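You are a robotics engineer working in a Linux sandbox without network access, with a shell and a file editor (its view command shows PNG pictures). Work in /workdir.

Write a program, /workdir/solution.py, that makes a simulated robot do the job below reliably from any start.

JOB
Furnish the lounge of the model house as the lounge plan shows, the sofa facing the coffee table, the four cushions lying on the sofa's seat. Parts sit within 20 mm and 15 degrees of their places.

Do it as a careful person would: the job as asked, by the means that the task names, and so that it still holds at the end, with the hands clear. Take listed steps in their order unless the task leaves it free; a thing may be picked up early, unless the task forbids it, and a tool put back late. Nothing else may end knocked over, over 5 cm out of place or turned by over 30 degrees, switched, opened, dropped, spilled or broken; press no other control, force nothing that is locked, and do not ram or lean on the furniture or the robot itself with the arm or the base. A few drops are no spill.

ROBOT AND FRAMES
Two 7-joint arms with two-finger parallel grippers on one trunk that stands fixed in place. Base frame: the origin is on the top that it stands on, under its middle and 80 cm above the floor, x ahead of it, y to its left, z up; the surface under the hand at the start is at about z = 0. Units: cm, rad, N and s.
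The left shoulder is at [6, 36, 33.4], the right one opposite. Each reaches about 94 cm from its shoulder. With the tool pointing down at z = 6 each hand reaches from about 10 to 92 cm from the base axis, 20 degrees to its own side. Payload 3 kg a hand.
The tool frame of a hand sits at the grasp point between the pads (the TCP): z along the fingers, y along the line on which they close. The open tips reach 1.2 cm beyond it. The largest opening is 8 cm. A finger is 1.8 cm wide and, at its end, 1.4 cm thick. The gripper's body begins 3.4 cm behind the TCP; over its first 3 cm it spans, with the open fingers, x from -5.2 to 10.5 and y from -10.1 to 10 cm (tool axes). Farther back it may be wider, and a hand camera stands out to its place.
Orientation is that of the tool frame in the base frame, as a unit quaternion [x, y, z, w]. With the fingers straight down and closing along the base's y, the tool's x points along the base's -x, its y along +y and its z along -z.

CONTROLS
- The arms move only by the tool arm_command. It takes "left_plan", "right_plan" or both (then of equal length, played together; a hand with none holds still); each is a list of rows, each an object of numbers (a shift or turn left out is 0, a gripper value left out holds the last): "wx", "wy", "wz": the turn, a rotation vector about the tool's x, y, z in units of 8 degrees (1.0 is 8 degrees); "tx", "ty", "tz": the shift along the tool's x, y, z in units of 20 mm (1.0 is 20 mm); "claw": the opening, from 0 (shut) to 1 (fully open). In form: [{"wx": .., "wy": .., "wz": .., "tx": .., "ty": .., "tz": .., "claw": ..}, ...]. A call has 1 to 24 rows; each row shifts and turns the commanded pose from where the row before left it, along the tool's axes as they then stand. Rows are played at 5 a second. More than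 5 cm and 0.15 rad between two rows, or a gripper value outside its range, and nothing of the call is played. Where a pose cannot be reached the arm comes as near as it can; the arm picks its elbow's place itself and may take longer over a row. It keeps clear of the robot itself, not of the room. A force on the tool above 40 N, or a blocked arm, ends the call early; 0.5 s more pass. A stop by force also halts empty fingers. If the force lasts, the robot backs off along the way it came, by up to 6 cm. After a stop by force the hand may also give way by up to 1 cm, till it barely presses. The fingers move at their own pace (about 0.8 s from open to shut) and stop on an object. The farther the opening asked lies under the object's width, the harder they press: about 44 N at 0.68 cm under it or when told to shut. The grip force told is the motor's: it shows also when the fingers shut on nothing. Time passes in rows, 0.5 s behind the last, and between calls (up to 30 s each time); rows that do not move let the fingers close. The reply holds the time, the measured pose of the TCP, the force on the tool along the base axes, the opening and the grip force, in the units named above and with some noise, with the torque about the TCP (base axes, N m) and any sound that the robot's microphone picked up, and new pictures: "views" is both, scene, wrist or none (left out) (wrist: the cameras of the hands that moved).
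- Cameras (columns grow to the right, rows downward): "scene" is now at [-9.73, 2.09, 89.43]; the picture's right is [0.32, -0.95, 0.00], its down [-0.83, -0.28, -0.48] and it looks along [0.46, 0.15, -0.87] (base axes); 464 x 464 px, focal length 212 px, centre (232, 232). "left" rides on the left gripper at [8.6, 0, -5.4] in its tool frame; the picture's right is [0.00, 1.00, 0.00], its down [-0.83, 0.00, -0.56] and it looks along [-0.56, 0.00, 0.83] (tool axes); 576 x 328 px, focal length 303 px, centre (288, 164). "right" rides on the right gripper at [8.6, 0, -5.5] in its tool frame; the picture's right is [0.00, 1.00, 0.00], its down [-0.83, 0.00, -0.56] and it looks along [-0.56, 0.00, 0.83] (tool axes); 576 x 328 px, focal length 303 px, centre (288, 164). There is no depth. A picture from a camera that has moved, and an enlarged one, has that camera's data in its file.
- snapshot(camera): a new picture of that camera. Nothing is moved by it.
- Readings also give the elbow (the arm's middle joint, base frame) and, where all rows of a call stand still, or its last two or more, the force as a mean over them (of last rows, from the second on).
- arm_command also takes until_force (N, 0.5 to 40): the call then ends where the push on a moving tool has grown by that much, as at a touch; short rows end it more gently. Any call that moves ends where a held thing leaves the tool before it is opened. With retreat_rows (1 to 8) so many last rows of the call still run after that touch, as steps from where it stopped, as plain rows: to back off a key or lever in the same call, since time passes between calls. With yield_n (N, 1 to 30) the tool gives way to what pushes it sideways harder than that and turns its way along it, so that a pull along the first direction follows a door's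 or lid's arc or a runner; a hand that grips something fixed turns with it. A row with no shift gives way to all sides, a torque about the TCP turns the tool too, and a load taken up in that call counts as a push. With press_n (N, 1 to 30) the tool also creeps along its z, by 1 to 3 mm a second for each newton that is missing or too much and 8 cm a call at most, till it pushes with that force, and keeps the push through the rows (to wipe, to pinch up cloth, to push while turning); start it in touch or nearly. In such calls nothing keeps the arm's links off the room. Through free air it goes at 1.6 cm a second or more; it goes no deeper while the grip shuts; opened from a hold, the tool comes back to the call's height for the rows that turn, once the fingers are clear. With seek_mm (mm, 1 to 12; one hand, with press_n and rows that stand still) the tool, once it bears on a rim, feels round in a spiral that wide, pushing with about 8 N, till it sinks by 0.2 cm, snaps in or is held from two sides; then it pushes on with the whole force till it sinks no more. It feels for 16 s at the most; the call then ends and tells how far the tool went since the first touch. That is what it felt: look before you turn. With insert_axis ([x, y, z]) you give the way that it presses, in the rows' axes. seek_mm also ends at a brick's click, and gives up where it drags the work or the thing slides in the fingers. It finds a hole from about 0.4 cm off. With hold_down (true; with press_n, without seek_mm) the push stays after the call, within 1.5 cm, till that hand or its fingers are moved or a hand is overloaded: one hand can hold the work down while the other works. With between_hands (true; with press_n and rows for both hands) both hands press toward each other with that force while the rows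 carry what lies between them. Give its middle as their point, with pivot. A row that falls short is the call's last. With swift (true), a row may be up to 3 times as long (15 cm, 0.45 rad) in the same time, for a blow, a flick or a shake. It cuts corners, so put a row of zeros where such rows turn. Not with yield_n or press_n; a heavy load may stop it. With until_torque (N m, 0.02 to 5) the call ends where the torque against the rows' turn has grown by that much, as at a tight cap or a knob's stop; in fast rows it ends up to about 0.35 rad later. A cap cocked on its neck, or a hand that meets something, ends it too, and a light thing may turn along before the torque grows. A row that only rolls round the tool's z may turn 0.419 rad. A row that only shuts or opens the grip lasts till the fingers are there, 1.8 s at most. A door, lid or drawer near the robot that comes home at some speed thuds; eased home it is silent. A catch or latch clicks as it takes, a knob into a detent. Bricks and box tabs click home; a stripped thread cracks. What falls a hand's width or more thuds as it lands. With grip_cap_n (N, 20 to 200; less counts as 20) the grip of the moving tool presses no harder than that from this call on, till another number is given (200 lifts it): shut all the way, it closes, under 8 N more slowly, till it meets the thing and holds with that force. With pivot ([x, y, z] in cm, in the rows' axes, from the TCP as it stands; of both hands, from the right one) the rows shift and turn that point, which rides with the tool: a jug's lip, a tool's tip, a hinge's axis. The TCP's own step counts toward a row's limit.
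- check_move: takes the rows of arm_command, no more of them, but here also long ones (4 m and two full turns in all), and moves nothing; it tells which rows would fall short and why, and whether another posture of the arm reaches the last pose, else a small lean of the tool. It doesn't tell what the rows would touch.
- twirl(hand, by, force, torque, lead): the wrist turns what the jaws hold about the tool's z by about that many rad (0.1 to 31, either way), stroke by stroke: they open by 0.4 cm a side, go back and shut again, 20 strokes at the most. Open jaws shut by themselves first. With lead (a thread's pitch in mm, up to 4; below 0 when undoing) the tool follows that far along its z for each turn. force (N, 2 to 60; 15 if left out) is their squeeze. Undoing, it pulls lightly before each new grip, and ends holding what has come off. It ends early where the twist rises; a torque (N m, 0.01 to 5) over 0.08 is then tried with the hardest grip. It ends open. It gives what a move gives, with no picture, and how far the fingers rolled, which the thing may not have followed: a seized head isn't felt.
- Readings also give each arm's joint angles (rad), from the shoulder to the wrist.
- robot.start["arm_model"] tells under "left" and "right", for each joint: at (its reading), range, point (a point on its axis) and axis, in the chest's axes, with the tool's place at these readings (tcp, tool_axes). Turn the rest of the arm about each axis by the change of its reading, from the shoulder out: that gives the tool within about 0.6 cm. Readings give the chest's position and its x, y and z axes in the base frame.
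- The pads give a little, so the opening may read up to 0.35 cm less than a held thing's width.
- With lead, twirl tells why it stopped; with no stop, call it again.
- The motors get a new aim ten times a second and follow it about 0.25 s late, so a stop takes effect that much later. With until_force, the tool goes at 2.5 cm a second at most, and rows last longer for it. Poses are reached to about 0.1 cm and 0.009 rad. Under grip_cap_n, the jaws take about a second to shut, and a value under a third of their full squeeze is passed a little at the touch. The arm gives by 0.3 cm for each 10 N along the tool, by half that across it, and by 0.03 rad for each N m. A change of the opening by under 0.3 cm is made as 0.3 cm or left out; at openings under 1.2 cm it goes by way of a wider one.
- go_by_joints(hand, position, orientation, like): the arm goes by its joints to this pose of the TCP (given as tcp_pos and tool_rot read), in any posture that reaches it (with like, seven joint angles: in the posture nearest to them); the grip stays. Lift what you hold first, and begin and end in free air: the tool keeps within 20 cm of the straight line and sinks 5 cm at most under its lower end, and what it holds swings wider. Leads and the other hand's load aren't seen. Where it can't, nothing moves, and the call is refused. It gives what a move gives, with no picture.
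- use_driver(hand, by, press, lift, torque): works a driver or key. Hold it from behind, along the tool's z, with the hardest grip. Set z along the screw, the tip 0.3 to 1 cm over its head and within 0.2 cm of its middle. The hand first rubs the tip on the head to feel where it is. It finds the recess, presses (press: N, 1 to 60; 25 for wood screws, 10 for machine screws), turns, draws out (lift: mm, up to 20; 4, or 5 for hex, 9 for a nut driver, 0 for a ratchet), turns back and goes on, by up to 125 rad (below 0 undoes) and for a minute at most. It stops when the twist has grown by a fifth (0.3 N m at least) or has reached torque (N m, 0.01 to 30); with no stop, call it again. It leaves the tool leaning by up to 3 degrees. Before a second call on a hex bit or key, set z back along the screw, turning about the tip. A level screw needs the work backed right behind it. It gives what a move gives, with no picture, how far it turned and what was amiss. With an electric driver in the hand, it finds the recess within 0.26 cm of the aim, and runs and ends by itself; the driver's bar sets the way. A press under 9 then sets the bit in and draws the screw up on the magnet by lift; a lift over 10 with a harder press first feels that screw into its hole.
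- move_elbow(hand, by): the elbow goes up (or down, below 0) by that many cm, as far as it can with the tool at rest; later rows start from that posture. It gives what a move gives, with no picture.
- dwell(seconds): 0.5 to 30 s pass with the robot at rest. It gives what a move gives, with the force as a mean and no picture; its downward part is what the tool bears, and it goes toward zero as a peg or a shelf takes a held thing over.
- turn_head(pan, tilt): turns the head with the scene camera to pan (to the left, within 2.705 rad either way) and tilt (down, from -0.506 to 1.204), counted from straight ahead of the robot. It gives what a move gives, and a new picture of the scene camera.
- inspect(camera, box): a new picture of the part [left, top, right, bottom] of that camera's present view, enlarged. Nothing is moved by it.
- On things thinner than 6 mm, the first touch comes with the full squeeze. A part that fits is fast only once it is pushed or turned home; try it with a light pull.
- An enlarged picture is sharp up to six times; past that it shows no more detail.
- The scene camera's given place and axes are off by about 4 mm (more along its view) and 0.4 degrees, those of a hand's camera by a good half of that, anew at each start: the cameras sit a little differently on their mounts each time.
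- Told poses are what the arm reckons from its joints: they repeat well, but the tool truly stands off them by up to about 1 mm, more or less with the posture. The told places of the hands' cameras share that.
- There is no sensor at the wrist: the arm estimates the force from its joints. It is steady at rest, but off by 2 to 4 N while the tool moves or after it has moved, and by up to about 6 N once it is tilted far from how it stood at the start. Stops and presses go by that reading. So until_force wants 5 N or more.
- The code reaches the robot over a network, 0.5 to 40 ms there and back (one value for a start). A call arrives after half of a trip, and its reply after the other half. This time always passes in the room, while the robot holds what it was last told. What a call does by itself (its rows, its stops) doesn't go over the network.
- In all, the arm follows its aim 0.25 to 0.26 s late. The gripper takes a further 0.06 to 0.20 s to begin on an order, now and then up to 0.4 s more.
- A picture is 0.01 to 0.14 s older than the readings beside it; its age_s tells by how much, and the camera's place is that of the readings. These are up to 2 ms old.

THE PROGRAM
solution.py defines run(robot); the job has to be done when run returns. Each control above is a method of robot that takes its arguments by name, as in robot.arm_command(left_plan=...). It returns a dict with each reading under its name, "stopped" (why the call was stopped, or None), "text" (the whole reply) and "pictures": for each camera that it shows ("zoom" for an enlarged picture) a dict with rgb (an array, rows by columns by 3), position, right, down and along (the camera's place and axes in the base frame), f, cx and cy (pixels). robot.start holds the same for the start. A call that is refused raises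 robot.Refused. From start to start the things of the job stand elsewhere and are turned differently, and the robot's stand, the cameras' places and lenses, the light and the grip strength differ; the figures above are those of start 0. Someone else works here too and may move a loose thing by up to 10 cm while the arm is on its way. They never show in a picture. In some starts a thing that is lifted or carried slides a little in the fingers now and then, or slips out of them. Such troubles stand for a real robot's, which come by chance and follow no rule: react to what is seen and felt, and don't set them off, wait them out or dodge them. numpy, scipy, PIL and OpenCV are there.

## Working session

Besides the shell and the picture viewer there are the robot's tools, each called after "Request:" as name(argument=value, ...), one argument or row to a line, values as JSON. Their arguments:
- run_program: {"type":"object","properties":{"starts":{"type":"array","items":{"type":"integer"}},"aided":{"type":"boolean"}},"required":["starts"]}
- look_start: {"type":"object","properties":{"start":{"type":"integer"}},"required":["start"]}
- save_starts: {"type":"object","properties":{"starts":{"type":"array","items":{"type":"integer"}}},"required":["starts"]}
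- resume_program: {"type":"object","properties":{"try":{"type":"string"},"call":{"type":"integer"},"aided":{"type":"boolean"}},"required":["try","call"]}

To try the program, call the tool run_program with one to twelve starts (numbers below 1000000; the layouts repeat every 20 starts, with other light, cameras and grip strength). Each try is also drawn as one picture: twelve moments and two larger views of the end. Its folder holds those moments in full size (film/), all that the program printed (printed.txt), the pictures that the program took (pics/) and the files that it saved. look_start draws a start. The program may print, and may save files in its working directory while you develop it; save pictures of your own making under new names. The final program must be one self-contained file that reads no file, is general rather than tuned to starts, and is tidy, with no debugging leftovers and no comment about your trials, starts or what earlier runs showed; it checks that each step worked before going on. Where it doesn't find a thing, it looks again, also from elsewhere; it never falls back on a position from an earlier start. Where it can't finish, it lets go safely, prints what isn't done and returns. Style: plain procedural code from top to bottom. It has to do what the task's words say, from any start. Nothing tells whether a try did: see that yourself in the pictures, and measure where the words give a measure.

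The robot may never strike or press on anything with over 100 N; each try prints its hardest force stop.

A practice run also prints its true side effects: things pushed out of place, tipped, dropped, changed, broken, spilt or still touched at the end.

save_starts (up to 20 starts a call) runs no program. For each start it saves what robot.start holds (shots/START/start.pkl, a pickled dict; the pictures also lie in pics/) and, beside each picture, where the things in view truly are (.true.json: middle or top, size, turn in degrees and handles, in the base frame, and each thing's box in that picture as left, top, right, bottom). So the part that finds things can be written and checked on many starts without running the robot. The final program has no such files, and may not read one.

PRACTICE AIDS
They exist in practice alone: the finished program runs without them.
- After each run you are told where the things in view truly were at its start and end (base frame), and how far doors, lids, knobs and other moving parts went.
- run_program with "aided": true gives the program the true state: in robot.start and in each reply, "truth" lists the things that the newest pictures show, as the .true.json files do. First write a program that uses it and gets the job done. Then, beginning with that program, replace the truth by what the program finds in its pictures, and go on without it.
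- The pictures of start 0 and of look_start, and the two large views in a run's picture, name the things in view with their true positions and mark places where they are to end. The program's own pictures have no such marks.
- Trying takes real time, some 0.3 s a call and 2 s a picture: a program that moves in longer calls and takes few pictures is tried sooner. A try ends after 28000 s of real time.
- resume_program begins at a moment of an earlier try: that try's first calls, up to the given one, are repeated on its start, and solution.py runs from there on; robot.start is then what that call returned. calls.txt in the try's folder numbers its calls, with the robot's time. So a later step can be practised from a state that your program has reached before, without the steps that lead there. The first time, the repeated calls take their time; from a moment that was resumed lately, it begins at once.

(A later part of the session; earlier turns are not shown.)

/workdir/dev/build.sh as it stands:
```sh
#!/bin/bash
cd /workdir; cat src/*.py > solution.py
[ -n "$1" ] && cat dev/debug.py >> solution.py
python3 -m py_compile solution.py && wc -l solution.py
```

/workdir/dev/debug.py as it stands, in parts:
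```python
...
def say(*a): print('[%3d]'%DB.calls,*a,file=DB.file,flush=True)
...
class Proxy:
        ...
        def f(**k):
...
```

```bash
cd /workdir && cat src/e_move.py src/f_look.py
```

```text
# ---------------------------------------------------------------- moving the arms

def tool(hand):
    result = pose(state.readings[hand + "_tcp_pos"])
    result[:3, :3] = Rotation.from_quat(state.readings[hand + "_tool_rot"]).as_matrix()
    return result


def opening(hand):
    return state.readings[hand + "_gripper_width"]


def twist(hand, poses):
    """The tool's yaw counted from the middle of the last joint's range, and the yaw at that middle."""
    offset = poses[..., :3, 3] - SHOULDER * (1, SIDE[hand], 1)
    middle = np.degrees(np.arctan2(offset[..., 1], offset[..., 0])) - 45 * SIDE[hand]
    return wrap(yaw_of(poses) - middle), middle


def room_to_robot(poses):
    """How far a hand stays from the head's mast, the arms' feet and the shoulder of a parked arm."""
    x, y, z = np.moveaxis(place(poses, HAND_POINTS), -1, 0)
    foot = np.hypot(x - 6.5, abs(y) - 35.4) - np.interp(z, (12, 18), (9.6, 6.2))
    shoulder = np.sqrt((x - 9) ** 2 + (abs(y) - 28) ** 2 + (z - SHOULDER[2]) ** 2) - 5.9
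    return np.minimum(np.minimum(foot, shoulder), x).min(-1)


def strain(hand, poses):
    """A cost that grows toward the limits of an arm's reach and room, and is 100 or more beyond them.

    The wrist's casing stands out on the arm's inner side, and comes forward as the arm swings its elbow in."""
    axis, shoulder = poses[..., :3, 2], SHOULDER * (1, SIDE[hand], 1)
    flange = poses[..., :3, 3] - 20.7 * axis
    back = shoulder - flange - ((shoulder - flange) * axis).sum(-1, keepdims=True) * axis
    back /= np.linalg.norm(back, axis=-1, keepdims=True)
    inner = SIDE[hand] * np.cross(back, axis)
    wrist = np.array([flange + along * back + across * inner for along, across in ((8.8, 0), (8.8, 10), (-3.2, 12.9))])
    cramped = np.tensordot((100, 4, 2, 1), [(limit[cells(wrist)] > wrist[..., 2]).any(0) for limit in state.wrist_limits], 1)
    reach, turned, room = np.linalg.norm(wrist[0] - shoulder, axis=-1), abs(twist(hand, poses)[0]), room_to_robot(poses)
    beyond = (reach < 24) | (reach > 69.5) | (turned > 148) | (lean_of(poses) < 128) | (room < -1)
    return (2 * ramp(reach, 31, 24) + 2 * ramp(reach, 63, 69.5) + ramp(turned, 110, 148) + 4 * ramp(room, 2, -1)
            + cramped + 100 * beyond)


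def rows_along(start, poses, step, turn):
    """The rows that lead through the poses, none longer than step or turn, each with the pose that it ends at."""
    rows = []
    for target in poses:
        count = int(np.ceil(max(distance(start, target) / step, angle_between(start, target) / turn, 1e-6)))
        spin = Rotation.from_matrix(start[:3, :3].T @ target[:3, :3]).as_rotvec() / count
        shift = start[:3, :3].T @ (target - start)[:3, 3] / count
        for index in range(count):
            values = [*Rotation.from_rotvec(-spin * index).apply(shift) / 2, *np.degrees(spin) / 8]
            end = pose(shift * (index + 1))
            end[:3, :3] = Rotation.from_rotvec(spin * (index + 1)).as_matrix()
            rows.append((dict(zip(("tx", "ty", "tz", "wx", "wy", "wz"), map(float, values))), start @ end))
        start = target
    return rows


def follow(hand, poses, step=4.0, **options):
    """Moves the tool through the poses; True if it arrived without a stop."""
    rows = rows_along(tool(hand), poses, step, 1.9 * step + 0.4)
    for first in range(0, len(rows), 24):
        plan, ends = zip(*rows[first:first + 24])
        state.readings = state.robot.arm_command(**{hand + "_plan": list(plan)}, **options)
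        if state.readings["stopped"] or distance(tool(hand), ends[-1]) > 1 or angle_between(tool(hand), ends[-1]) > 4:
            return False
    return True


def rise(hand, height, step=4.0):
    return follow(hand, [raised(tool(hand), height)], step)


def set_jaws(hand, width, force=20):
    if abs(width - opening(hand)) > 0.1:
        state.readings = state.robot.arm_command(**{hand + "_plan": [{"claw": min(1.0, width / 8)}]}, grip_cap_n=force)


def thinned(path, count):
    return list(path[np.linspace(0, len(path) - 1, min(count, len(path))).round().astype(int)])


def reachable(hand, poses):
    """Asks the robot whether the tool can go through the poses from where it is."""
    plan = [row for row, _ in rows_along(tool(hand), poses, 150, 120)]
    return "short" not in state.robot.check_move(**{hand + "_plan": plan[:24]})["text"]


def route(hand, start, end, part=None, hold=None):
    """Poses from above start to above end that clear everything, round or over it, as low as may be."""
    body = fill(HAND + finger_solids(8 if part is None else part.kind.width), 2.6)
    if part is not None:
        body = np.vstack([body, place(np.linalg.inv(hold), fill(part.kind.solids, 2.0))])
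    heights = widened(height_map(without=part), 1.8 if part is None else 1.2)
    yaws = [sum(twist(hand, each)) for each in (start, end)]
    first, last = [Rotation.from_matrix((pose(yaw=-yaw) @ each)[:3, :3]) for yaw, each in zip(yaws, (start, end))]
    count = int(np.clip(max(distance(start, end) / 1.6, abs(yaws[1] - yaws[0]) / 5), 4, 60))
    share = np.linspace(0, 1, count)[:, None]
    bends = grid(*[np.array([0, -0.35, 0.35, -0.8, 0.8]) * max(distance(start, end), 15)] * 2, [0])
    best_cost, best = np.inf, None
    for turned in (share, np.clip(1.6 * share, 0, 1), np.clip(1.6 * share - 0.6, 0, 1)):
        path = pose(yaw=yaws[0] + turned[:, 0] * (yaws[1] - yaws[0]))
        path[:, :3, :3] @= (first * Rotation.from_rotvec(turned * (first.inv() * last).as_rotvec())).as_matrix()
        for bend in bends:
            path[:, :3, 3] = (1 - share) * start[:3, 3] + share * end[:3, 3] + 2 * share * (1 - share) * bend
            cost = 0.1 * distance(path[1:], path[:-1]).sum()
            if cost < best_cost:
                z = maximum_filter1d(path[:, 2, 3] + np.maximum(shortfall(heights, path, body) + 1.5, 0), 3)
                lift = np.minimum(np.maximum.accumulate(z), np.maximum.accumulate(z[::-1])[::-1]) - path[:, 2, 3]
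                strains = strain(hand, raised(path, lift))
                cost += lift.mean() + 0.3 * lift.max() + strains.max() + 2 * strains.mean()
                if cost < best_cost:
                    best_cost, best = cost, raised(path, lift)
    return np.array([*best[:-1:2], best[-1], raised(end, max(0, shortfall(heights, end, body) + 1.5))])


def glide(hand, target):
    """Takes an empty hand to a pose, or to the free air above it, if the robot says that it can."""
    path = route(hand, tool(hand), target)
    return reachable(hand, thinned(path, 16)) and follow(hand, path)


def make_way(hand):
    """Parks the other hand."""
    for other in SIDE:
        if other != hand and distance(tool(other), parking(other)) > 3:
            park(other)


def parking(hand):
    return pose((32, 62 * SIDE[hand], 47), 30 * SIDE[hand]) @ DOWN


def park(hand):
    """Takes a hand out of the way; one that is hemmed in goes up in front of the robot first, then by its joints."""
    target = parking(hand)
    if not glide(hand, target):
        glide(hand, pose((38, 0, 47), yaw_of(tool(hand))) @ DOWN)
        rise(hand, max(0, 47 - tool(hand)[2, 3]))
        state.readings = state.robot.go_by_joints(
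            hand=hand, position=target[:3, 3].tolist(), orientation=Rotation.from_matrix(target[:3, :3]).as_quat().tolist(),
            like=state.parked_joints[hand])


def lower(hand, target):
    """Feels down to a pose, slowly at the last; returns how far above it the tool stopped."""
    if tool(hand)[2, 3] < target[2, 3] + 1.3 or follow(hand, [raised(target, 1.0)], 0.3, until_force=7):
        follow(hand, [target], 0.15, until_force=6)
    return tool(hand)[2, 3] - target[2, 3]


# ---------------------------------------------------------------- looking

def look(hand, target=None, zoom=1):
    """A view from a hand's camera, enlarged round a target point."""
    camera = state.cameras[hand]
    if zoom == 1:
        picture = state.robot.snapshot(camera=hand)["pictures"][hand]
    else:
        x, y, z = place(np.linalg.inv(tool(hand) @ camera.mount), [target])[0]
        half = camera.size / 2 / zoom
        middle = np.clip(camera.centre + camera.f * np.array([x, y]) / z, half, camera.size - half)
        box = [int(value) for value in (*(middle - half), *(middle + half))]
        picture = state.robot.inspect(camera=hand, box=box)["pictures"]["zoom"]
    fingers = [place(tool(hand), corners(np.add(box, (-0.1, 0.1) * 3))) for box in finger_solids(opening(hand))]
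    return make_view(picture, camera, fingers)


def calibrate(hand):
    """Finds how the camera sits on its mount from where it shows the open fingers, and at first its colour cast."""
    picture = state.robot.snapshot(camera=hand)["pictures"][hand]
    told = pose(picture["position"])
    told[:3, :3] = np.transpose([picture["right"], picture["down"], picture["along"]])
    camera = state.cameras[hand] = SimpleNamespace(
        mount=np.linalg.inv(tool(hand)) @ told, f=picture["f"], centre=np.array([picture["cx"], picture["cy"]]),
        size=np.array(picture["rgb"].shape[1::-1]), shift=np.zeros(3),
        gains=state.cameras[hand].gains if hand in state.cameras else white_balance(picture))
    shifts = pose(grid(*[np.arange(-1.2, 1.21, 0.15)] * 3))
    found, score = refine(finger_model(), shifts @ tool(hand), [make_view(picture, camera, [])], 0.1, (0.1, 0.1, 0, 0))
    camera.sure = score > 0.6
    if camera.sure:
        camera.shift = (tool(hand) - found)[:3, 3] @ told[:3, :3]


def viewpoints(target, yaw, slant):
    """Ways to look down on a target, best first: a hand and four tool poses, one in the middle and three round it."""
    heights, body = widened(height_map(), 2), fill(HAND + finger_solids(8), 3)
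    ring = pose(np.vstack([np.zeros(3), circle(6, 0, 3)[:, :3]]))
    options = []
    for hand in SIDE:
        mount = state.cameras[hand].mount
        for turn, pitch in grid(range(-180, 180, 30), (34, 24, 14, 4)):
            facing = pose(yaw=yaw + turn, pitch=pitch) @ DOWN
            along = (facing @ mount)[:3, 2]
            poses = ring @ pose(target + along * 33 / along[2] - (facing @ mount)[:3, 3]) @ facing
            sight = np.linspace(target, (poses @ mount)[:, :3, 3], 30)[2:]
            cost = strain(hand, poses).max() + 100 * (shortfall(heights, poses, body).max() > -3)
            cost += (state.fixed[cells(sight)] + 1 > sight[..., 2]).any(0).sum()
            cost += abs(turn) / 40 + abs(pitch + slant - 29) / 10 + distance(tool(hand), poses[0]) / 50
            options.append((cost, hand, poses))
    return [option[1:] for option in sorted(options, key=lambda option: option[0]) if option[0] < 100]


def scan(target, zoom=1, yaw=0, slant=0):
    """Views of a target from four places, which also bring the clutter up to date."""
    for hand, poses in viewpoints(np.array(target, float), yaw, slant)[:12]:
        make_way(hand)
        if glide(hand, poses[0]) and reachable(hand, poses):
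            set_jaws(hand, 8)
            if not state.cameras[hand].sure:
                calibrate(hand)
            views = [look(hand, target, zoom)] + [look(hand, target, zoom) for each in poses[1:] if follow(hand, [each])]
            if len(views) == len(poses):
                map_clutter(views)
                return views
    return []


def find_house():
    """Looks down from high over the bench for the house's floor and front pillar."""
    model = house_model()
    for hand, x, y in (("left", 34, 25), ("left", 40, 50), ("right", 40, -5)):
        follow(hand, [pose((x, y, 47), pitch=24) @ DOWN])
        calibrate(hand)
        views = [look(hand)]
        spots = grid(np.arange(28, 66, 0.8), np.arange(y - 25, y + 55, 0.8), [0], np.arange(-15, 16, 1.5))
        poses = pose(spots[:, :3], spots[:, 3])
        poses = poses[np.argsort(-match(model[:3], poses, views, 0.5))[:6000]]
        found, score = refine(model, poses, views, 0.5, (0.5, 0, 1, 0))
        if score > 0.6:
            return found
        follow(hand, [parking(hand)])
    return None


def fix_house(found):
    state.house, state.fixed = found, np.zeros(MAP_SHAPE, np.float32)
    stamp(state.fixed, found, HOUSE_SOLIDS)
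    state.wrist_limits = [widened(state.fixed, margin) + 5 for margin in (3.5, 5.5, 7, 8.5)]


def resting_spots(part, views, middle, radius, perched):
    """Points in view, near a middle, on the bench, the floor or another part; or perched on whatever stands there."""
    spots = grid(*[np.arange(-radius, radius, 0.3)] * 2, [0]) + (*middle[:2], 0)
    heights = height_map(without=part, clutter=False)
    if perched:
        heights = widened(np.maximum(heights, height_map(without=part) - part.kind.key[2]), 1.2)
    spots[:, 2] = heights[cells(spots)]
    return spots[(sum(in_view(view, spots, 8) for view in views) >= 3) & (spots[:, 2] < 6.5)]


def sightings(part, views, middle, radius, perched=False):
    """Good fits for a part, best first, leaving out the cushions that are known to be others.

    A wide search takes weaker fits, which a close look then has to confirm. A fit as fallen over counts for less."""
    kind, wide = part.kind, radius > 5
    spots = resting_spots(part, views, middle, radius, perched) if views else []
    taken = [other.pose for other in state.parts.values() if other.kind is kind and other is not part and other.pose is not None]
    found = []
    for fit, score in search(kind, views, spots, 5 if kind is CUSHION else 1, 0.3 * perched) if len(spots) else []:
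        if lean_of(fit) > 45:
            score -= 1 if wide and kind is CUSHION else 0.12 if kind is CUSHION else 0.05
        if score > kind.least - 0.06 * wide + 0.08 * perched and all(distance(fit, other) > 1.4 for other in taken):
            key = place(fit, [kind.key])[0]
            found.append((fit, score - 0.1 * sum(np.linalg.norm(key - spot) < 2 for spot in part.mistaken)))
    return sorted(found, key=lambda each: -each[1])


def blueness(fit, views):
    points = place(fit, fill([(-0.5, 0.5, -0.5, 0.5, 0.6, 0.6)], 0.25))
    return np.median(np.concatenate([view.tint[tuple(np.int32(project(view, points[in_view(view, points, 1)])).T[::-1])]
                                     for view in views]))


def survey(yaw):
    """Looks over the bench beside the house and over the lounge for all the parts whose place isn't known."""
    missing = [part for part in state.parts.values() if part.pose is None]
    askers = {id(part.kind): part for part in missing}
    found, overviews = {key: [] for key in askers}, []
    for target in place(state.house, [(12, -53, 0), (1, -49, 0), (-10, -49, 0), (-21, -49, 0), (-8, -10, FLOOR)]):
        views = scan(target, yaw=yaw)
        overviews += views[:2]
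        for key, part in askers.items():
            found[key] += [(score, fit, part.kind is CUSHION and blueness(fit, views))
                           for fit, score in sightings(part, views, target, 28)]
    if len(missing) == len(PLAN) and overviews:
        fix_house(refine(house_model(), state.house[None], overviews, 0.3, (0.2, 0, 0.3, 0))[0])
    for key, fits in found.items():
        wanted, chosen = [part for part in missing if id(part.kind) == key], []
        for score, fit, tint in sorted(fits, key=lambda each: -each[0]):
            if len(chosen) < len(wanted) and all(distance(fit, other) > 1.4 for other, _ in chosen):
                chosen.append((fit, tint))
        for fit, tint in sorted(chosen, key=lambda each: -abs(each[1] - BLUE_TINT)):
            wanted.sort(key=lambda part: ("blue" in part.name) != (tint > BLUE_TINT))
            note(wanted.pop(0), fit)


def look_near(part, middle, radius, yaw):
    """Looks for a part near a point, enlarged if that is a small area; True if it is there."""
    part.pose = None
    zoom = 1 if radius > 5 else float(np.clip(9 / part.kind.radius, 1, 2))
    views = scan(middle, zoom, yaw, 20 * (part.kind is LAMP))
    fits = sightings(part, views, middle, radius) or sightings(part, views, middle, min(radius, 8), perched=True)
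    if fits:
        note(part, fits[0][0])
    return bool(fits)


def locate(part):
    """Brings a part's pose up to date from close by; looks wider and from other sides if it isn't where it was."""
    origin = part.last_seen
    if origin is not None and look_near(part, origin, 4.5, 0):
        return True
    for nearby, yaw in ((True, 0), (True, 90), (False, 0), (False, -90)):
        if not nearby:
            survey(yaw)
        elif origin is not None:
            look_near(part, origin, 16, yaw)
        if part.pose is not None:
            if look_near(part, part.last_seen, 4.5, yaw + 30):
                return True
            part.mistaken.append(part.last_seen)
    part.last_seen = origin
    return False


def glance(hand, part, expected):
    """One close picture of a part that should be at a pose; its pose as seen, or None.

    A part that has fallen over shows poorly from the side, so a faint match will do to say that it is still there."""
    kind = part.kind
    views = [look(hand, place(expected, [kind.key])[0], 1 if kind.radius > 2 or kind is LAMP else 2)]
    seeds = pose(grid(*[np.arange(-0.6, 0.61, 0.15)] * 2, [0])) @ expected
    found, score = refine(model_of(kind, expected), seeds, views, 0.12, (0.1, 0, 6 / kind.radius, 0), kind.key)
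    if score > kind.least - 0.03:
        return found
    return expected if lean_of(expected) > 45 and score > 0.3 else None
```

```bash
cd /workdir && cat dev/debug.py dev/inject.py dev/short.sh dev/final.py; ls runs | tail -20
```

```text
# ======== debug wrapper (practice only)
import pickle, time, functools
KN={'miniature grey sofa':SOFA,'miniature cushion':CUSHION,'miniature console table':CONSOLE,'miniature potted palm':PALM,'miniature floor lamp':LAMP,'miniature coffee table':COFFEE_TABLE}
LOG=[]; DB=SimpleNamespace(truth=[],calls=0,t0=time.time(),file=None,tag='',n=0,all={})
def say(*a): print('[%3d]'%DB.calls,*a,file=DB.file,flush=True)
def r2(v,n=2): return np.round(np.asarray(v,float),n).tolist()
class Proxy:
    def __init__(s,r): s.r=r; s.start=r.start; s.Refused=r.Refused
    def __getattr__(s,n):
        def f(**k):
            DB.calls+=1; out=getattr(s.r,n)(**k)
            if n in('snapshot','inspect'): DB.truth=out.get('truth') or []
            if out.get('stopped'): say('   STOP',n,out['stopped'],'w',[out.get(h+'_gripper_width') for h in SIDE])
            snd=[l for l in out['text'].split('\n') if 'sound' in l or 'heard' in l]
            if snd: say('   SOUND',snd)
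            if n=='check_move' and 'short' in out['text']: say('   CHECK',list(k)[0],len(list(k.values())[0]),'rows',out['text'][out['text'].find('('):][:110])
            if n=='go_by_joints': say('   BYJOINTS',k['hand'])
            return out
        return f
def terr(kind,P):
    if P is None: return 'none'
    c=[t for t in DB.truth if KN.get(t['name']) is kind]
    if not c: return 'at %s (no truth)'%r2(P[:3,3],1)
    t=min(c,key=lambda t:np.linalg.norm(np.array(t['centre'])-P[:3,3]))
    return 'err %s yaw %.0f lean %.0f/%s'%(','.join('%.2f'%x for x in place(P,[(0,0,t['size'][2]/2)])[0]-t['centre']),wrap(yaw_of(P)-t['yaw']-90,360/kind.symmetry),lean_of(P),t['tilt'])
def hook(name,after,before=None):
    f=globals()[name]
    def g(*a,**k):
        if before: before(*a,**k)
        out=f(*a,**k); after(out,*a,**k); return out
    globals()[name]=g
def _mv(out,picture,camera,hidden):
    p=dict(picture); p['rgb']=cv2.imencode('.png',p['rgb'])[1]; out.id=len(LOG)
    LOG.append(dict(picture=p,shift=camera.shift,hidden=hidden,truth=DB.truth,call=DB.calls,readings={k:v for k,v in state.readings.items() if k not in('pictures','truth')},tag=DB.tag))
hook('make_view',_mv)
EV=[]
def tag(t): return lambda *a,**k: setattr(DB,'tag',t+' '+' '.join(x.name for x in a if hasattr(x,'name')))
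hook('calibrate',lambda o,h: say('calib',h,r2(state.cameras[h].shift),state.cameras[h].sure),tag('calib'))
hook('fix_house',lambda _,o: say('house',r2(o[:3,3]),r2(yaw_of(o))))
hook('scan',lambda o,t,zoom=1,yaw=0,slant=0:(say(' scan',r2(t,1),round(zoom,1),yaw,'views',[v.id for v in o]),EV.append(('scan',[v.id for v in o],t,zoom,state.clutter.astype(np.float32)))),tag('scan'))
def _se(o,kind,views,spots,count,hd):
    nm=[k for k,v in KN.items() if v is kind][0][10:]
    if o and o[0][1]>kind.least-.06 or len(spots)<2000: say('   search'+' PERCHED'*(hd>0),nm,'; '.join('%.2f %s'%(s,terr(kind,p))+(' tint %.2f'%blueness(p,views) if kind is CUSHION else '') if i<count and s>kind.least-.06 else '%.2f'%s for i,(p,s) in enumerate([x for x in o if kind is not CUSHION or len(spots)<2000 or lean_of(x[0])<45][:count+1])))
hook('search',_se)
def _rf(o,*a,**k): DB.last=o
hook('refine',_rf)
hook('glance',lambda o,h,part,e:(say('  glance',part.name,'#%d'%(len(LOG)-1),'%.2f'%DB.last[1],terr(part.kind,DB.last[0]),'' if o is not None else 'REJECTED'),EV.append(('glance',len(LOG)-1,part.name,e))),tag('glance'))
DB.pm=[]
hook('plan_moves',lambda o,*a,**k: DB.pm.append(min(m.cost for m in o) if o else 999))
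def _pm(o,part,limit):
    o=o and (o.hand+' ASKEW'*(abs(o.cost-DB.pm[-1])<1e-6 and bool(part.kind.span)),o.grasp,o.release)
    say(' plan',part.name,'direct/via',r2(DB.pm[-3 if part.kind.span else -2:],1),*((o[0],'pick',r2(o[1][:3,3],1),'yaw %.0f lean %.0f'%(yaw_of(o[1]),180-lean_of(o[1])),'drop',r2(o[2][:3,3],1),'yaw %.0f lean %.0f'%(yaw_of(o[2]),180-lean_of(o[2]))) if o else ['NONE']))
hook('choose_move',_pm)
hook('follow',lambda o,h,poses,*a,**k: o or state.readings['stopped'] or say('   FELL SHORT',h,r2(tool(h)[:3,3],1),'of',r2(poses[-1][:3,3],1),'elbows',state.readings['left_elbow'],state.readings['right_elbow'],'q',state.readings[h+'_joint angles'],[l for l in state.readings['text'].split('\n') if 'short' in l or 'reach' in l]))
hook('lower',lambda o,h,t: say('  lower stop %.2f'%o,'F',state.readings[h+'_contact_force']))
hook('pick',lambda o,part,h,*a: say('  pick','ok' if o is not None else 'FAILED','w',opening(h)))
hook('park',lambda o,h: abs(np.subtract(state.readings[h+'_joint angles'],state.parked_joints[h])).max()>.3 and say('  parked',h,state.readings[h+'_joint angles']))
hook('carry',lambda o,part,h,*a: say('  carry',o,'w',opening(h),'at',r2(tool(h)[:3,3],1)))
hook('make_move',lambda o,part,*a: say('MOVED',part.name,in_place(part),'t=%.0f clock %.0f'%(time.time()-DB.t0,state.readings['clock'])))
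_run=run
def run(robot):
    DB.file=open('log.txt','w')
    try:
        _run(Proxy(robot))
    finally:
        pickle.dump(dict(views=LOG,events=EV,house=getattr(state,'house',None)),open('log.pkl','wb'))
        say('END t=%.0f cpu=%.0f'%(time.time()-DB.t0,time.process_time()))

# ======== practice only: drop parts on the way
_carry=carry; DROP={'lamp','sofa','back grey cushion','front blue cushion','console','palm','coffee table'}
def carry(part,hand,hold,target):
    if part.name not in DROP: return _carry(part,hand,hold,target)
    DROP.remove(part.name); rng=np.random.default_rng(int(abs(tool(hand)[0,3]*100)))
    path=route(hand,tool(hand),target@hold,part,hold); rise(hand,1.2,.5)
    k=max(2,int(len(path)*rng.uniform(.1,.95))); follow(hand,path[:k-1],2.0)
    rows=[r for r,_ in rows_along(tool(hand),path[k-1:k+2],1.0,2.3)][:4]
    for r in rows: r['claw']=min(1,(part.kind.width+.8)/8)
    state.readings=state.robot.arm_command(**{hand+'_plan':rows}); set_jaws(hand,0)
    say('  INJECTED DROP',part.name,'at',r2(tool(hand)[:3,3],1),'w',opening(hand))
    return False
#!/bin/bash
# only what went wrong in a run
grep -a "STOP\|FAILED\|REJECTED\|NONE\|SOUND\|FELL\|BYJOINTS\|CHECK\|MOVED.*False\|carry False\|END" $1/log.txt | grep -v "as much as was asked" | sed 's/ the commanded pose.*//; s/arm_command stopped in //' | cut -c1-${W:-150} | head -${N:-25}
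# dev/final.py RUNDIR... : last true pose of each part against the plan
exec(open('dev/p.py').read())
HS={0:(45,46),7:(45,46),10:(45,46),6:(45,51),9:(40,51),3:(45,56),11:(40,56),19:(45,61),18:(45,66)}
for r in sys.argv[1:]:
    L=runlog(r); n=int(r.split('start')[1].split('_')[0].rstrip('/')); H=np.array(HS.get(n%20,(45,26)))
    T=[t for t in L['views'][-1]['truth'] if t['name'] in KN]
    out=[]
    for name,kind,spot,base,nudge in PLAN:
        c=[t for t in T if KN[t['name']] is kind]
        if not c: out.append(name+' unseen'); continue
        t=min(c,key=lambda t:np.linalg.norm(t['centre'][:2]-H-spot[:2])); e=t['centre'][:2]-H-spot[:2]
        out.append('%s %.1f,%.1f/%.0f'%(name[:6],*e,wrap(t['yaw']+90,360/kind.symmetry))+('' if t['tilt']<3 else ' TILT%d'%t['tilt']))
    print(r[5:],'house err',np.round(L['house'][:2,3]-H,2),'|',' '.join(out))
015_start16
015_start18
015_start4
015_start9
016_start2
016_start3
016_start5
017_start12
017_start13
017_start17
017_start4
017_start6
017_start9
018_start1
019_start1
020_start9
021_start0
021_start2
021_start5
021_start8
```

```bash
cd /workdir && cp -r src dev/src_v4 && dev/build.sh debug && (timeout 560 python3 dev/plantest.py 6 17 2>&1 | tail -40 | cut -c1-200)
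```

```text
1157 solution.py
 6 lamp:l2^9 sofa>:l9/12 sofa:l2 tabl:l1 c:l4 c:l7/12 c:l5 c:l7 cons:r8/12 palm:l1 t 16
17 lamp:r4/12 sofa:r1 tabl:r1 c:l9 c:l8 c:l4 c:l10 cons:l4 palm:l1 t 14
```

Request:
run_program(
  starts=[6,17,9,10,18,3],
  aided=true,
)

```text
start 6: the program crashed; ended at 109 s after 70 calls; force stops 0; side effects: none; picture: runs/022_start6/film.png
truly, at the start (base frame, cm): miniature grey sofa middle [30.0, 53.0, 3.2], turned 0.0 degrees; miniature cushion middle [50.0, -5.6, 0.4], turned -24.0 degrees; miniature console table middle [30.6, 9.9, 1.9], turned -81.0 degrees; miniature floor lamp middle [23.4, -3.3, 4.2], turned 88.0 degrees; miniature coffee table middle [39.6, 3.4, 1.1], turned -105.0 degrees; miniature box tree middle [59.7, 41.3, 12.8], turned -90.0 degrees; model house middle [45.0, 51.0, 20.6], turned -90.0 degrees; miniature log middle [58.9, 42.8, 4.7], turned -90.0 degrees; miniature log middle [58.7, 42.0, 4.4], turned -90.0 degrees; miniature log middle [59.0, 43.5, 4.4], turned -90.0 degrees; miniature log middle [58.7, 43.4, 3.5], turned -90.0 degrees; miniature log middle [59.0, 41.5, 3.4], turned -90.0 degrees; miniature log middle [58.9, 44.0, 3.4], turned -90.0 degrees; keep box lid middle [65.6, -10.0, 5.9], turned to -0.0 degrees (shut 0.0, open 105.0); miniature armchair middle [48.0, 0.5, 1.8], turned -10.0 degrees; miniature armchair middle [47.5, 8.5, 1.8], turned 5.0 degrees
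truly, at the end (base frame, cm): miniature grey sofa middle [30.0, 53.0, 3.2], turned 0.0 degrees; miniature cushion middle [20.9, 3.2, 0.5], turned -108.0 degrees; miniature cushion middle [26.0, 4.7, 0.4], turned 69.0 degrees; miniature console table middle [30.6, 9.9, 1.9], turned -81.0 degrees; miniature potted palm middle [37.6, -9.3, 1.1], turned -146.0 degrees; miniature floor lamp middle [23.4, -3.3, 4.2], turned 88.0 degrees; miniature coffee table middle [39.6, 3.4, 1.1], turned -105.0 degrees; miniature log middle [22.9, -9.0, 0.7], turned -90.0 degrees; miniature log middle [23.2, -12.1, 0.7], turned -90.0 degrees; miniature log middle [23.8, -10.2, 0.7], turned -90.0 degrees; log dish middle [23.5, -11.5, 0.7], turned -90.0 degrees; miniature log middle [24.1, -13.8, 0.7], turned -90.0 degrees; miniature lamp switch middle [24.6, -3.6, 0.3], slid to 0.0 (shut 0.0, open 0.4); miniature book middle [19.8, 4.6, 0.2], turned -49.0 degrees; miniature book middle [28.6, -3.7, 0.2], turned -80.0 degrees; miniature book middle [28.0, -1.0, 0.2], turned -105.0 degrees
truly, parts that move: keep box lid turns from 0 (shut) to 105 (open) degrees: -0 at the start, -0 to -0 on the way, -0 at the end; curing box door turns from 0 (shut) to 115 (open) degrees: 0 at the start, 0 to 0 on the way, 0 at the end; miniature lamp switch slides from 0 (shut) to 4 (open) mm: 0 at the start, 0 to 0 on the way, 0 at the end
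Traceback (most recent call last):
  File "solution.py", line 1154, in run
    _run(Proxy(robot))
    ~~~~^^^^^^^^^^^^^^
  File "solution.py", line 1081, in run
    furnish()
    ~~~~~~~^^
  File "solution.py", line 1043, in furnish
    move = choose_move(part, 90 if state.fixed[cells(part.last_seen)] else limit)
  File "solution.py", line 1120, in g
    out=f(*a,**k); after(out,*a,**k); return out
                   ~~~~~^^^^^^^^^^^^
  File "solution.py", line 1141, in _pm
    o=o and (o.hand+' ASKEW'*(abs(o.cost-DB.pm[-1])<1e-6 and bool(part.kind.span)),o.grasp,o.release)
                    ~~~~~~~~^^~~~~~~~~~~~~~~~~~~~~~~~~~~~~~~~~~~~~~~~~~~~~~~~~~~~~
TypeError: can't multiply sequence by non-int of type 'numpy.bool'

start 17: the program crashed; ended at 118 s after 76 calls; force stops 0; side effects: none; picture: runs/022_start17/film.png
truly, at the start (base frame, cm): miniature grey sofa middle [30.0, 28.0, 3.2], turned 0.0 degrees; miniature console table middle [36.8, -13.5, 1.9], turned -90.0 degrees; miniature floor lamp middle [37.1, -35.1, 4.2], turned 18.0 degrees; miniature coffee table middle [49.5, -32.6, 1.1], turned 179.0 degrees; keep box lid middle [65.6, -35.0, 5.9], turned to -0.0 degrees (shut 0.0, open 105.0); miniature box tree middle [59.7, 16.3, 12.8], turned -90.0 degrees; wooden keep box middle [66.0, -35.0, 2.8], turned -90.0 degrees; floor veneer strip middle [52.0, -35.7, 0.1], turned 2.0 degrees; resin armchair print middle [48.5, -46.1, 2.2], turned 0.0 degrees; floor veneer strip middle [52.0, -32.5, 0.1], turned 0.0 degrees; miniature armchair middle [48.0, -24.5, 1.8], turned -10.0 degrees; sanding block middle [66.0, -48.5, 1.5], turned 0.0 degrees; steel drip tray middle [48.5, -49.6, 0.6], turned -90.0 degrees; soft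 dusting brush middle [37.5, -39.6, 0.5], turned -1.0 degrees; resin footstool print middle [48.5, -53.6, 1.5], turned 0.0 degrees; miniature log middle [58.9, 17.8, 4.7], turned -90.0 degrees
truly, at the end (base frame, cm): miniature grey sofa middle [30.0, 28.0, 3.2], turned 0.0 degrees; miniature cushion middle [26.6, -13.5, 0.4], turned -68.0 degrees; miniature cushion middle [20.3, -18.5, 0.4], turned 119.0 degrees; miniature cushion middle [38.4, -29.4, 0.5], turned 156.0 degrees; miniature cushion middle [20.5, -11.2, 0.4], turned 161.0 degrees; miniature console table middle [36.8, -13.5, 1.9], turned -90.0 degrees; miniature potted palm middle [33.3, -19.3, 1.1], turned -41.0 degrees; miniature floor lamp middle [37.1, -35.1, 4.2], turned 18.0 degrees; miniature coffee table middle [49.5, -32.6, 1.1], turned 179.0 degrees; soft dusting brush middle [37.5, -39.6, 0.5], turned -1.0 degrees; miniature lamp switch middle [37.2, -36.3, 0.3], slid to 0.0 (shut 0.0, open 0.4); miniature log middle [24.1, -38.8, 0.7], turned -90.0 degrees; miniature fruit bowl middle [33.5, -30.5, 0.4], turned -90.0 degrees; miniature log middle [23.2, -37.1, 0.7], turned -90.0 degrees; miniature log middle [23.8, -35.2, 0.7], turned -90.0 degrees; log dish middle [23.5, -36.5, 0.7], turned -90.0 degrees
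truly, parts that move: keep box lid turns from 0 (shut) to 105 (open) degrees: -0 at the start, -0 to -0 on the way, -0 at the end; engraver hood turns from 0 (shut) to 135 (open) degrees: -0 at the start, -0 to -0 on the way, -0 at the end; right work clamp turns from 0 (shut) to 90 (open) degrees: 90 at the start, 90 to 90 on the way, 90 at the end; curing box door turns from 0 (shut) to 115 (open) degrees: 0 at the start, 0 to 0 on the way, 0 at the end; miniature lamp switch slides from 0 (shut) to 4 (open) mm: 0 at the start, 0 to 0 on the way, 0 at the end
Traceback (most recent call last):
  File "solution.py", line 1154, in run
    _run(Proxy(robot))
    ~~~~^^^^^^^^^^^^^^
  File "solution.py", line 1081, in run
    furnish()
    ~~~~~~~^^
  File "solution.py", line 1043, in furnish
    move = choose_move(part, 90 if state.fixed[cells(part.last_seen)] else limit)
  File "solution.py", line 1120, in g
    out=f(*a,**k); after(out,*a,**k); return out
                   ~~~~~^^^^^^^^^^^^
  File "solution.py", line 1141, in _pm
    o=o and (o.hand+' ASKEW'*(abs(o.cost-DB.pm[-1])<1e-6 and bool(part.kind.span)),o.grasp,o.release)
                    ~~~~~~~~^^~~~~~~~~~~~~~~~~~~~~~~~~~~~~~~~~~~~~~~~~~~~~~~~~~~~~
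TypeError: can't multiply sequence by non-int of type 'numpy.bool'

start 9: the program crashed; ended at 165 s after 105 calls; force stops 0; side effects: none; picture: runs/022_start9/film.png
truly, at the start (base frame, cm): miniature grey sofa middle [25.0, 53.0, 3.2], turned 0.0 degrees; miniature console table middle [30.8, 10.3, 1.9], turned -94.0 degrees; miniature floor lamp middle [20.6, 12.0, 4.2], turned 78.0 degrees; miniature coffee table middle [33.4, 2.3, 1.1], turned 84.0 degrees; keep box lid middle [60.6, -10.0, 5.9], turned to -0.0 degrees (shut 0.0, open 105.0); miniature rug middle [57.4, 6.2, 0.1], its own corners [[50.4, 11.6, 0.1], [50.3, 1.8, 0.1], [64.2, 1.0, 0.1], [64.3, 10.8, 0.1]], 100% lying open; miniature box tree middle [54.7, 41.3, 12.8], turned -90.0 degrees; miniature armchair middle [42.5, 8.5, 1.8], turned 5.0 degrees; model house middle [40.0, 51.0, 20.6], turned -90.0 degrees; miniature armchair middle [43.0, 0.5, 1.8], turned -10.0 degrees; wooden keep box middle [61.0, -10.0, 2.8], turned -90.0 degrees; miniature dining table middle [37.8, 69.4, 3.4], turned -90.0 degrees; floor veneer strip middle [47.0, -7.5, 0.1], turned 0.0 degrees; miniature dining chair middle [40.9, 65.9, 3.5], turned -91.0 degrees; miniature dining chair middle [37.4, 66.0, 3.5], turned -90.0 degrees; miniature dining chair middle [34.0, 65.8, 3.5], turned -90.0 degrees
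truly, at the end (base frame, cm): miniature grey sofa middle [25.0, 53.0, 3.2], turned 0.0 degrees; miniature cushion middle [28.8, -9.2, 0.4], turned 89.0 degrees; miniature cushion middle [33.8, -10.0, 0.4], turned -104.0 degrees; miniature console table middle [30.8, 10.3, 1.9], turned -94.0 degrees; miniature floor lamp middle [34.8, -3.8, 4.2], turned 92.0 degrees; miniature coffee table middle [33.4, 2.3, 1.1], turned 84.0 degrees; curing box door middle [46.0, -44.6, 15.2], turned to 0.0 degrees (shut 0.0, open 115.0); miniature dining table middle [37.8, 69.4, 3.4], turned -90.0 degrees
truly, parts that move: keep box lid turns from 0 (shut) to 105 (open) degrees: -0 at the start, -0 to -0 on the way, -0 at the end; curing box door turns from 0 (shut) to 115 (open) degrees: 0 at the start, 0 to 0 on the way, 0 at the end; miniature lamp switch slides from 0 (shut) to 4 (open) mm: 0 at the start, 0 to 0 on the way, 0 at the end
Traceback (most recent call last):
  File "solution.py", line 1154, in run
    _run(Proxy(robot))
    ~~~~^^^^^^^^^^^^^^
  File "solution.py", line 1081, in run
    furnish()
    ~~~~~~~^^
  File "solution.py", line 1043, in furnish
    move = choose_move(part, 90 if state.fixed[cells(part.last_seen)] else limit)
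  File "solution.py", line 1120, in g
    out=f(*a,**k); after(out,*a,**k); return out
                   ~~~~~^^^^^^^^^^^^
  File "solution.py", line 1141, in _pm
    o=o and (o.hand+' ASKEW'*(abs(o.cost-DB.pm[-1])<1e-6 and bool(part.kind.span)),o.grasp,o.release)
                    ~~~~~~~~^^~~~~~~~~~~~~~~~~~~~~~~~~~~~~~~~~~~~~~~~~~~~~~~~~~~~~
TypeError: can't multiply sequence by non-int of type 'numpy.bool'

start 10: the program crashed; ended at 118 s after 70 calls; force stops 0; side effects: none; picture: runs/022_start10/film.png
truly, at the start (base frame, cm): miniature grey sofa middle [30.0, 48.0, 3.2], turned 0.0 degrees; miniature console table middle [36.4, 6.0, 1.9], turned -98.0 degrees; miniature potted palm middle [45.5, -14.7, 0.7], turned 99.0 degrees; miniature floor lamp middle [33.6, -3.6, 4.2], turned -12.0 degrees; miniature coffee table middle [39.1, -2.2, 1.1], turned 8.0 degrees; miniature box tree middle [59.7, 36.3, 12.8], turned -90.0 degrees; model house middle [45.0, 46.0, 20.6], turned -90.0 degrees; miniature log middle [58.9, 37.8, 4.7], turned -90.0 degrees; miniature log middle [58.7, 37.0, 4.4], turned -90.0 degrees; miniature log middle [59.0, 38.5, 4.4], turned -90.0 degrees; miniature log middle [58.7, 38.4, 3.5], turned -90.0 degrees; miniature log middle [59.0, 36.5, 3.4], turned -90.0 degrees; miniature log middle [58.9, 39.0, 3.4], turned -90.0 degrees; miniature armchair middle [48.0, -4.5, 1.8], turned -10.0 degrees; miniature armchair middle [47.5, 3.5, 1.8], turned 5.0 degrees; keep box lid middle [65.6, -15.0, 5.9], turned to -0.0 degrees (shut 0.0, open 105.0)
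truly, at the end (base frame, cm): miniature grey sofa middle [30.0, 48.0, 3.2], turned 0.0 degrees; miniature cushion middle [24.5, 5.8, 0.4], turned 167.0 degrees; miniature cushion middle [37.9, -10.3, 0.4], turned -27.0 degrees; miniature cushion middle [29.0, -0.2, 0.4], turned -64.0 degrees; miniature console table middle [36.4, 6.0, 1.9], turned -98.0 degrees; miniature potted palm middle [45.5, -14.7, 0.7], turned 99.0 degrees; miniature floor lamp middle [33.6, -3.6, 4.2], turned -12.0 degrees; miniature coffee table middle [39.1, -2.2, 1.1], turned 8.0 degrees; miniature log middle [22.9, -14.0, 0.7], turned -90.0 degrees; miniature book middle [28.6, -8.7, 0.2], turned -80.0 degrees; miniature book middle [28.0, -11.4, 0.2], turned -55.0 degrees; miniature book middle [28.0, -6.0, 0.2], turned -105.0 degrees; miniature log middle [23.8, -15.2, 0.7], turned -90.0 degrees; miniature vase middle [33.5, -7.0, 0.9], turned -90.0 degrees; miniature log middle [23.2, -17.1, 0.7], turned -90.0 degrees; log dish middle [23.5, -16.5, 0.7], turned -90.0 degrees
truly, parts that move: keep box lid turns from 0 (shut) to 105 (open) degrees: -0 at the start, -0 to -0 on the way, -0 at the end; curing box door turns from 0 (shut) to 115 (open) degrees: 0 at the start, 0 to 0 on the way, 0 at the end; miniature lamp switch slides from 0 (shut) to 4 (open) mm: 0 at the start, 0 to 0 on the way, 0 at the end
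Traceback (most recent call last):
  File "solution.py", line 1154, in run
    _run(Proxy(robot))
    ~~~~^^^^^^^^^^^^^^
  File "solution.py", line 1081, in run
    furnish()
    ~~~~~~~^^
  File "solution.py", line 1043, in furnish
    move = choose_move(part, 90 if state.fixed[cells(part.last_seen)] else limit)
  File "solution.py", line 1120, in g
    out=f(*a,**k); after(out,*a,**k); return out
                   ~~~~~^^^^^^^^^^^^
  File "solution.py", line 1141, in _pm
    o=o and (o.hand+' ASKEW'*(abs(o.cost-DB.pm[-1])<1e-6 and bool(part.kind.span)),o.grasp,o.release)
                    ~~~~~~~~^^~~~~~~~~~~~~~~~~~~~~~~~~~~~~~~~~~~~~~~~~~~~~~~~~~~~~
TypeError: can't multiply sequence by non-int of type 'numpy.bool'

start 18: the program crashed; ended at 111 s after 70 calls; force stops 0; side effects: none; picture: runs/022_start18/film.png
truly, at the start (base frame, cm): miniature grey sofa middle [30.0, 68.0, 3.2], turned 0.0 degrees; miniature console table middle [35.8, 24.7, 1.9], turned -85.0 degrees; miniature floor lamp middle [46.4, 9.5, 4.2], turned -177.0 degrees; miniature coffee table middle [33.3, 18.5, 1.1], turned -89.0 degrees; miniature box tree middle [59.7, 56.3, 12.8], turned -90.0 degrees; model house middle [45.0, 66.0, 20.6], turned -90.0 degrees; miniature log middle [58.9, 57.8, 4.7], turned -90.0 degrees; miniature log middle [58.7, 57.0, 4.4], turned -90.0 degrees; miniature log middle [59.0, 58.5, 4.4], turned -90.0 degrees; miniature log middle [58.7, 58.4, 3.5], turned -90.0 degrees; miniature log middle [59.0, 56.5, 3.4], turned -90.0 degrees; miniature log middle [58.9, 59.0, 3.4], turned -90.0 degrees; keep box lid middle [65.6, 5.0, 5.9], turned to -0.0 degrees (shut 0.0, open 105.0); miniature armchair middle [48.0, 15.5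, 1.8], turned -10.0 degrees; resin armchair print middle [48.5, -6.1, 2.2], turned 0.0 degrees; miniature dining chair middle [39.0, 80.8, 3.5], turned -90.0 degrees
truly, at the end (base frame, cm): miniature grey sofa middle [30.0, 68.0, 3.2], turned 0.0 degrees; miniature cushion middle [22.7, 19.4, 0.5], turned -103.0 degrees; miniature cushion middle [39.2, 10.2, 0.4], turned -106.0 degrees; miniature cushion middle [27.2, 18.1, 0.4], turned -92.0 degrees; miniature console table middle [35.8, 24.7, 1.9], turned -85.0 degrees; miniature potted palm middle [40.8, 14.8, 1.1], turned -165.0 degrees; miniature floor lamp middle [46.4, 9.5, 4.2], turned -177.0 degrees; miniature coffee table middle [33.3, 18.5, 1.1], turned -89.0 degrees; miniature vase middle [33.5, 13.0, 0.9], turned -90.0 degrees; soft dusting brush middle [37.5, 0.4, 0.5], turned -1.0 degrees; log dish middle [23.5, 3.5, 0.7], turned -90.0 degrees; miniature book middle [28.0, 14.0, 0.2], turned -105.0 degrees; resin armchair print middle [48.5, -6.1, 2.2], turned 0.0 degrees; white brick panel middle [24.5, -11.0, 0.5], turned -88.0 degrees; miniature armchair middle [48.0, 15.5, 1.8], turned -10.0 degrees; plywood floor panel middle [36.5, -14.0, 0.5], turned -89.0 degrees
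truly, parts that move: keep box lid turns from 0 (shut) to 105 (open) degrees: -0 at the start, -0 to -0 on the way, -0 at the end; curing box door turns from 0 (shut) to 115 (open) degrees: 0 at the start, 0 to 0 on the way, 0 at the end; miniature lamp switch slides from 0 (shut) to 4 (open) mm: -0 at the start, -0 to -0 on the way, -0 at the end
Traceback (most recent call last):
  File "solution.py", line 1154, in run
    _run(Proxy(robot))
    ~~~~^^^^^^^^^^^^^^
  File "solution.py", line 1081, in run
    furnish()
    ~~~~~~~^^
  File "solution.py", line 1043, in furnish
    move = choose_move(part, 90 if state.fixed[cells(part.last_seen)] else limit)
  File "solution.py", line 1120, in g
    out=f(*a,**k); after(out,*a,**k); return out
                   ~~~~~^^^^^^^^^^^^
  File "solution.py", line 1141, in _pm
    o=o and (o.hand+' ASKEW'*(abs(o.cost-DB.pm[-1])<1e-6 and bool(part.kind.span)),o.grasp,o.release)
                    ~~~~~~~~^^~~~~~~~~~~~~~~~~~~~~~~~~~~~~~~~~~~~~~~~~~~~~~~~~~~~~
TypeError: can't multiply sequence by non-int of type 'numpy.bool'

start 3: the program crashed; ended at 102 s after 70 calls; force stops 0; side effects: none; picture: runs/022_start3/film.png
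truly, at the start (base frame, cm): miniature grey sofa middle [30.0, 58.0, 3.2], turned 0.0 degrees; miniature console table middle [35.3, 14.4, 1.9], turned -84.0 degrees; miniature floor lamp middle [30.5, -5.2, 4.2], turned 108.0 degrees; miniature coffee table middle [39.9, 5.1, 1.1], turned -80.0 degrees; miniature box tree middle [59.7, 46.3, 12.8], turned -90.0 degrees; model house middle [45.0, 56.0, 20.6], turned -90.0 degrees; keep box lid middle [65.6, -5.0, 5.9], turned to -0.0 degrees (shut 0.0, open 105.0); miniature log middle [58.9, 47.8, 4.7], turned -90.0 degrees; miniature log middle [59.0, 48.5, 4.4], turned -90.0 degrees; miniature log middle [58.7, 47.0, 4.4], turned -90.0 degrees; miniature log middle [58.7, 48.4, 3.5], turned -90.0 degrees; miniature log middle [58.9, 49.0, 3.4], turned -90.0 degrees; miniature dining chair middle [45.9, 70.9, 3.5], turned -91.0 degrees; miniature dining chair middle [42.4, 71.0, 3.5], turned -90.0 degrees; miniature dining chair middle [39.0, 70.8, 3.5], turned -90.0 degrees; miniature log middle [59.0, 46.5, 3.4], turned -90.0 degrees
truly, at the end (base frame, cm): miniature grey sofa middle [30.0, 58.0, 3.2], turned 0.0 degrees; miniature cushion middle [37.2, -2.6, 0.4], turned -165.0 degrees; miniature cushion middle [20.4, 16.7, 0.4], turned -4.0 degrees; miniature cushion middle [24.2, 9.1, 0.4], turned 6.0 degrees; miniature cushion middle [20.4, 12.1, 0.4], turned 97.0 degrees; miniature console table middle [35.3, 14.4, 1.9], turned -84.0 degrees; miniature floor lamp middle [30.5, -5.2, 4.2], turned 108.0 degrees; miniature coffee table middle [39.9, 5.1, 1.1], turned -80.0 degrees; miniature log middle [24.1, -8.8, 0.7], turned -90.0 degrees; miniature log middle [23.2, -7.1, 0.7], turned -90.0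 degrees; miniature log middle [23.8, -5.2, 0.7], turned -90.0 degrees; log dish middle [23.5, -6.5, 0.7], turned -90.0 degrees; miniature log middle [22.9, -4.0, 0.7], turned -90.0 degrees; white brick panel middle [24.5, -21.0, 0.5], turned -88.0 degrees; miniature book middle [28.0, -1.4, 0.2], turned -55.0 degrees; miniature book middle [28.6, 1.3, 0.2], turned -80.0 degrees
truly, parts that move: keep box lid turns from 0 (shut) to 105 (open) degrees: -0 at the start, -0 to -0 on the way, -0 at the end; curing box door turns from 0 (shut) to 115 (open) degrees: 0 at the start, 0 to 0 on the way, 0 at the end
Traceback (most recent call last):
  File "solution.py", line 1154, in run
    _run(Proxy(robot))
    ~~~~^^^^^^^^^^^^^^
  File "solution.py", line 1081, in run
    furnish()
    ~~~~~~~^^
  File "solution.py", line 1043, in furnish
    move = choose_move(part, 90 if state.fixed[cells(part.last_seen)] else limit)
  File "solution.py", line 1120, in g
    out=f(*a,**k); after(out,*a,**k); return out
                   ~~~~~^^^^^^^^^^^^
  File "solution.py", line 1141, in _pm
    o=o and (o.hand+' ASKEW'*(abs(o.cost-DB.pm[-1])<1e-6 and bool(part.kind.span)),o.grasp,o.release)
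                    ~~~~~~~~^^~~~~~~~~~~~~~~~~~~~~~~~~~~~~~~~~~~~~~~~~~~~~~~~~~~~~
TypeError: can't multiply sequence by non-int of type 'numpy.bool'
```

```bash
cd /workdir && sed -i "s/' ASKEW'\*(abs(o.cost-DB.pm\[-1\])<1e-6 and bool(part.kind.span))/' ASKEW'*bool(abs(o.cost-DB.pm[-1])<1e-6 and part.kind.span)/; s/' PERCHED'\*(hd>0)/' PERCHED'*bool(hd>0)/" dev/debug.py && python3 - <<'E'
import re
s=open('/workdir/dev/debug.py').read()
s=s.replace("""        if before: before(*a,**k)
        out=f(*a,**k); after(out,*a,**k); return out""","""        if before: before(*a,**k)
        out=f(*a,**k)
        try: after(out,*a,**k)
        except Exception as e: say('DEBUGERR',name,repr(e))
        return out""")
open('/workdir/dev/debug.py','w').write(s)
E
dev/build.sh debug; grep -n "ASKEW\|PERCHED" dev/debug.py | cut -c1-160; cat runs/022_start9/log.txt | tail -25 | cut -c1-200; rm -rf runs/022_start{6,17,10,18,3}
```

```text
1160 solution.py
48:    if o and o[0][1]>kind.least-.06 or len(spots)<2000: say('   search'+' PERCHED'*bool(hd>0),nm,'; '.join('%.2f %s'%(s,terr(kind,p))+(' tint %.2f'%blueness(
56:    o=o and (o.hand+' ASKEW'*bool(abs(o.cost-DB.pm[-1])<1e-6 and part.kind.span),o.grasp,o.release)
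[ 49]  scan [18.8, 2.0, 0.0] 1 0 views [16, 17, 18, 19]
[ 49]    search floor lamp 0.70 err -0.08,0.13,-0.05 yaw 2 lean 1/0; 0.43
[ 49]    search coffee table 0.85 err -0.03,0.22,-0.05 yaw -0 lean 0/0; 0.41
[ 49]    search cushion 0.87 err -0.17,0.13,0.00 yaw 1 lean 0/0 tint 0.14; 0.86 err -0.04,0.13,0.00 yaw 1 lean 0/0 tint 0.12; 0.78 err -0.16,0.09,-0.10 yaw -0 lean 0/10 tint 0.00; 0.41; 0.40; 0.37
[ 49]    search console table 0.76 err -0.13,0.17,-0.05 yaw 1 lean 0/0; 0.41
[ 49]    search potted palm 0.63 err -0.10,0.14,-0.05 yaw -2 lean 0/0; 0.37
[ 59]  scan [31.7, 41.1, 1.2] 1 0 views [20, 21, 22, 23]
[ 59]    search grey sofa 0.86 err -0.21,0.18,-0.05 yaw 0 lean 0/0; 0.73
[ 59]    search cushion 0.41; 0.39; 0.37; 0.37; 0.34; 0.33
[ 59] house [39.73, 51.19, 0.0] 0.23
[ 61]   parked left [-0.981, -0.607, 0.15, 2.288, 0.084, 1.456, -0.347]
[ 72]  scan [20.5, 12.1, 3.5] 2.0 0 views [24, 25, 26, 27]
[ 72]    search floor lamp 0.75 err 0.14,-0.04,-0.05 yaw 1 lean 0/0; 0.42
[ 73]  plan lamp direct/via [6.8, 5.1] right pick [20.7, 12.0, 7.2] yaw 94 lean 0 drop [35.0, -3.8, 7.2] yaw 105 lean 0
[ 76]   glance lamp #28 0.78 err 0.17,0.00,-0.05 yaw -2 lean 0/0 
[ 80]   lower stop 0.02 F [1.2, 0.0, -1.0]
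[ 81]   pick ok w 2.08
[ 83]   carry True w 2.08 at [34.9, -3.7, 8.6]
[ 86]    STOP arm_command stopped in row 8 (right hand): the force on the tool changed by as much as was asked; the commanded pose now lies on the row's line, as far along as the tool got w [8.0, 2.08
[ 86]   lower stop 0.28 F [-0.5, 0.9, -1.1]
[ 92]   glance lamp #29 0.80 err 0.11,0.11,-0.05 yaw -4 lean 0/0 
[ 92] MOVED lamp False t=230 clock 147
[102]  scan [34.9, -3.7, 3.5] 2.0 0 views [30, 31, 32, 33]
[102]    search floor lamp 0.73 err -0.03,0.00,-0.05 yaw 3 lean 0/0; 0.36
[105] END t=248 cpu=65
```

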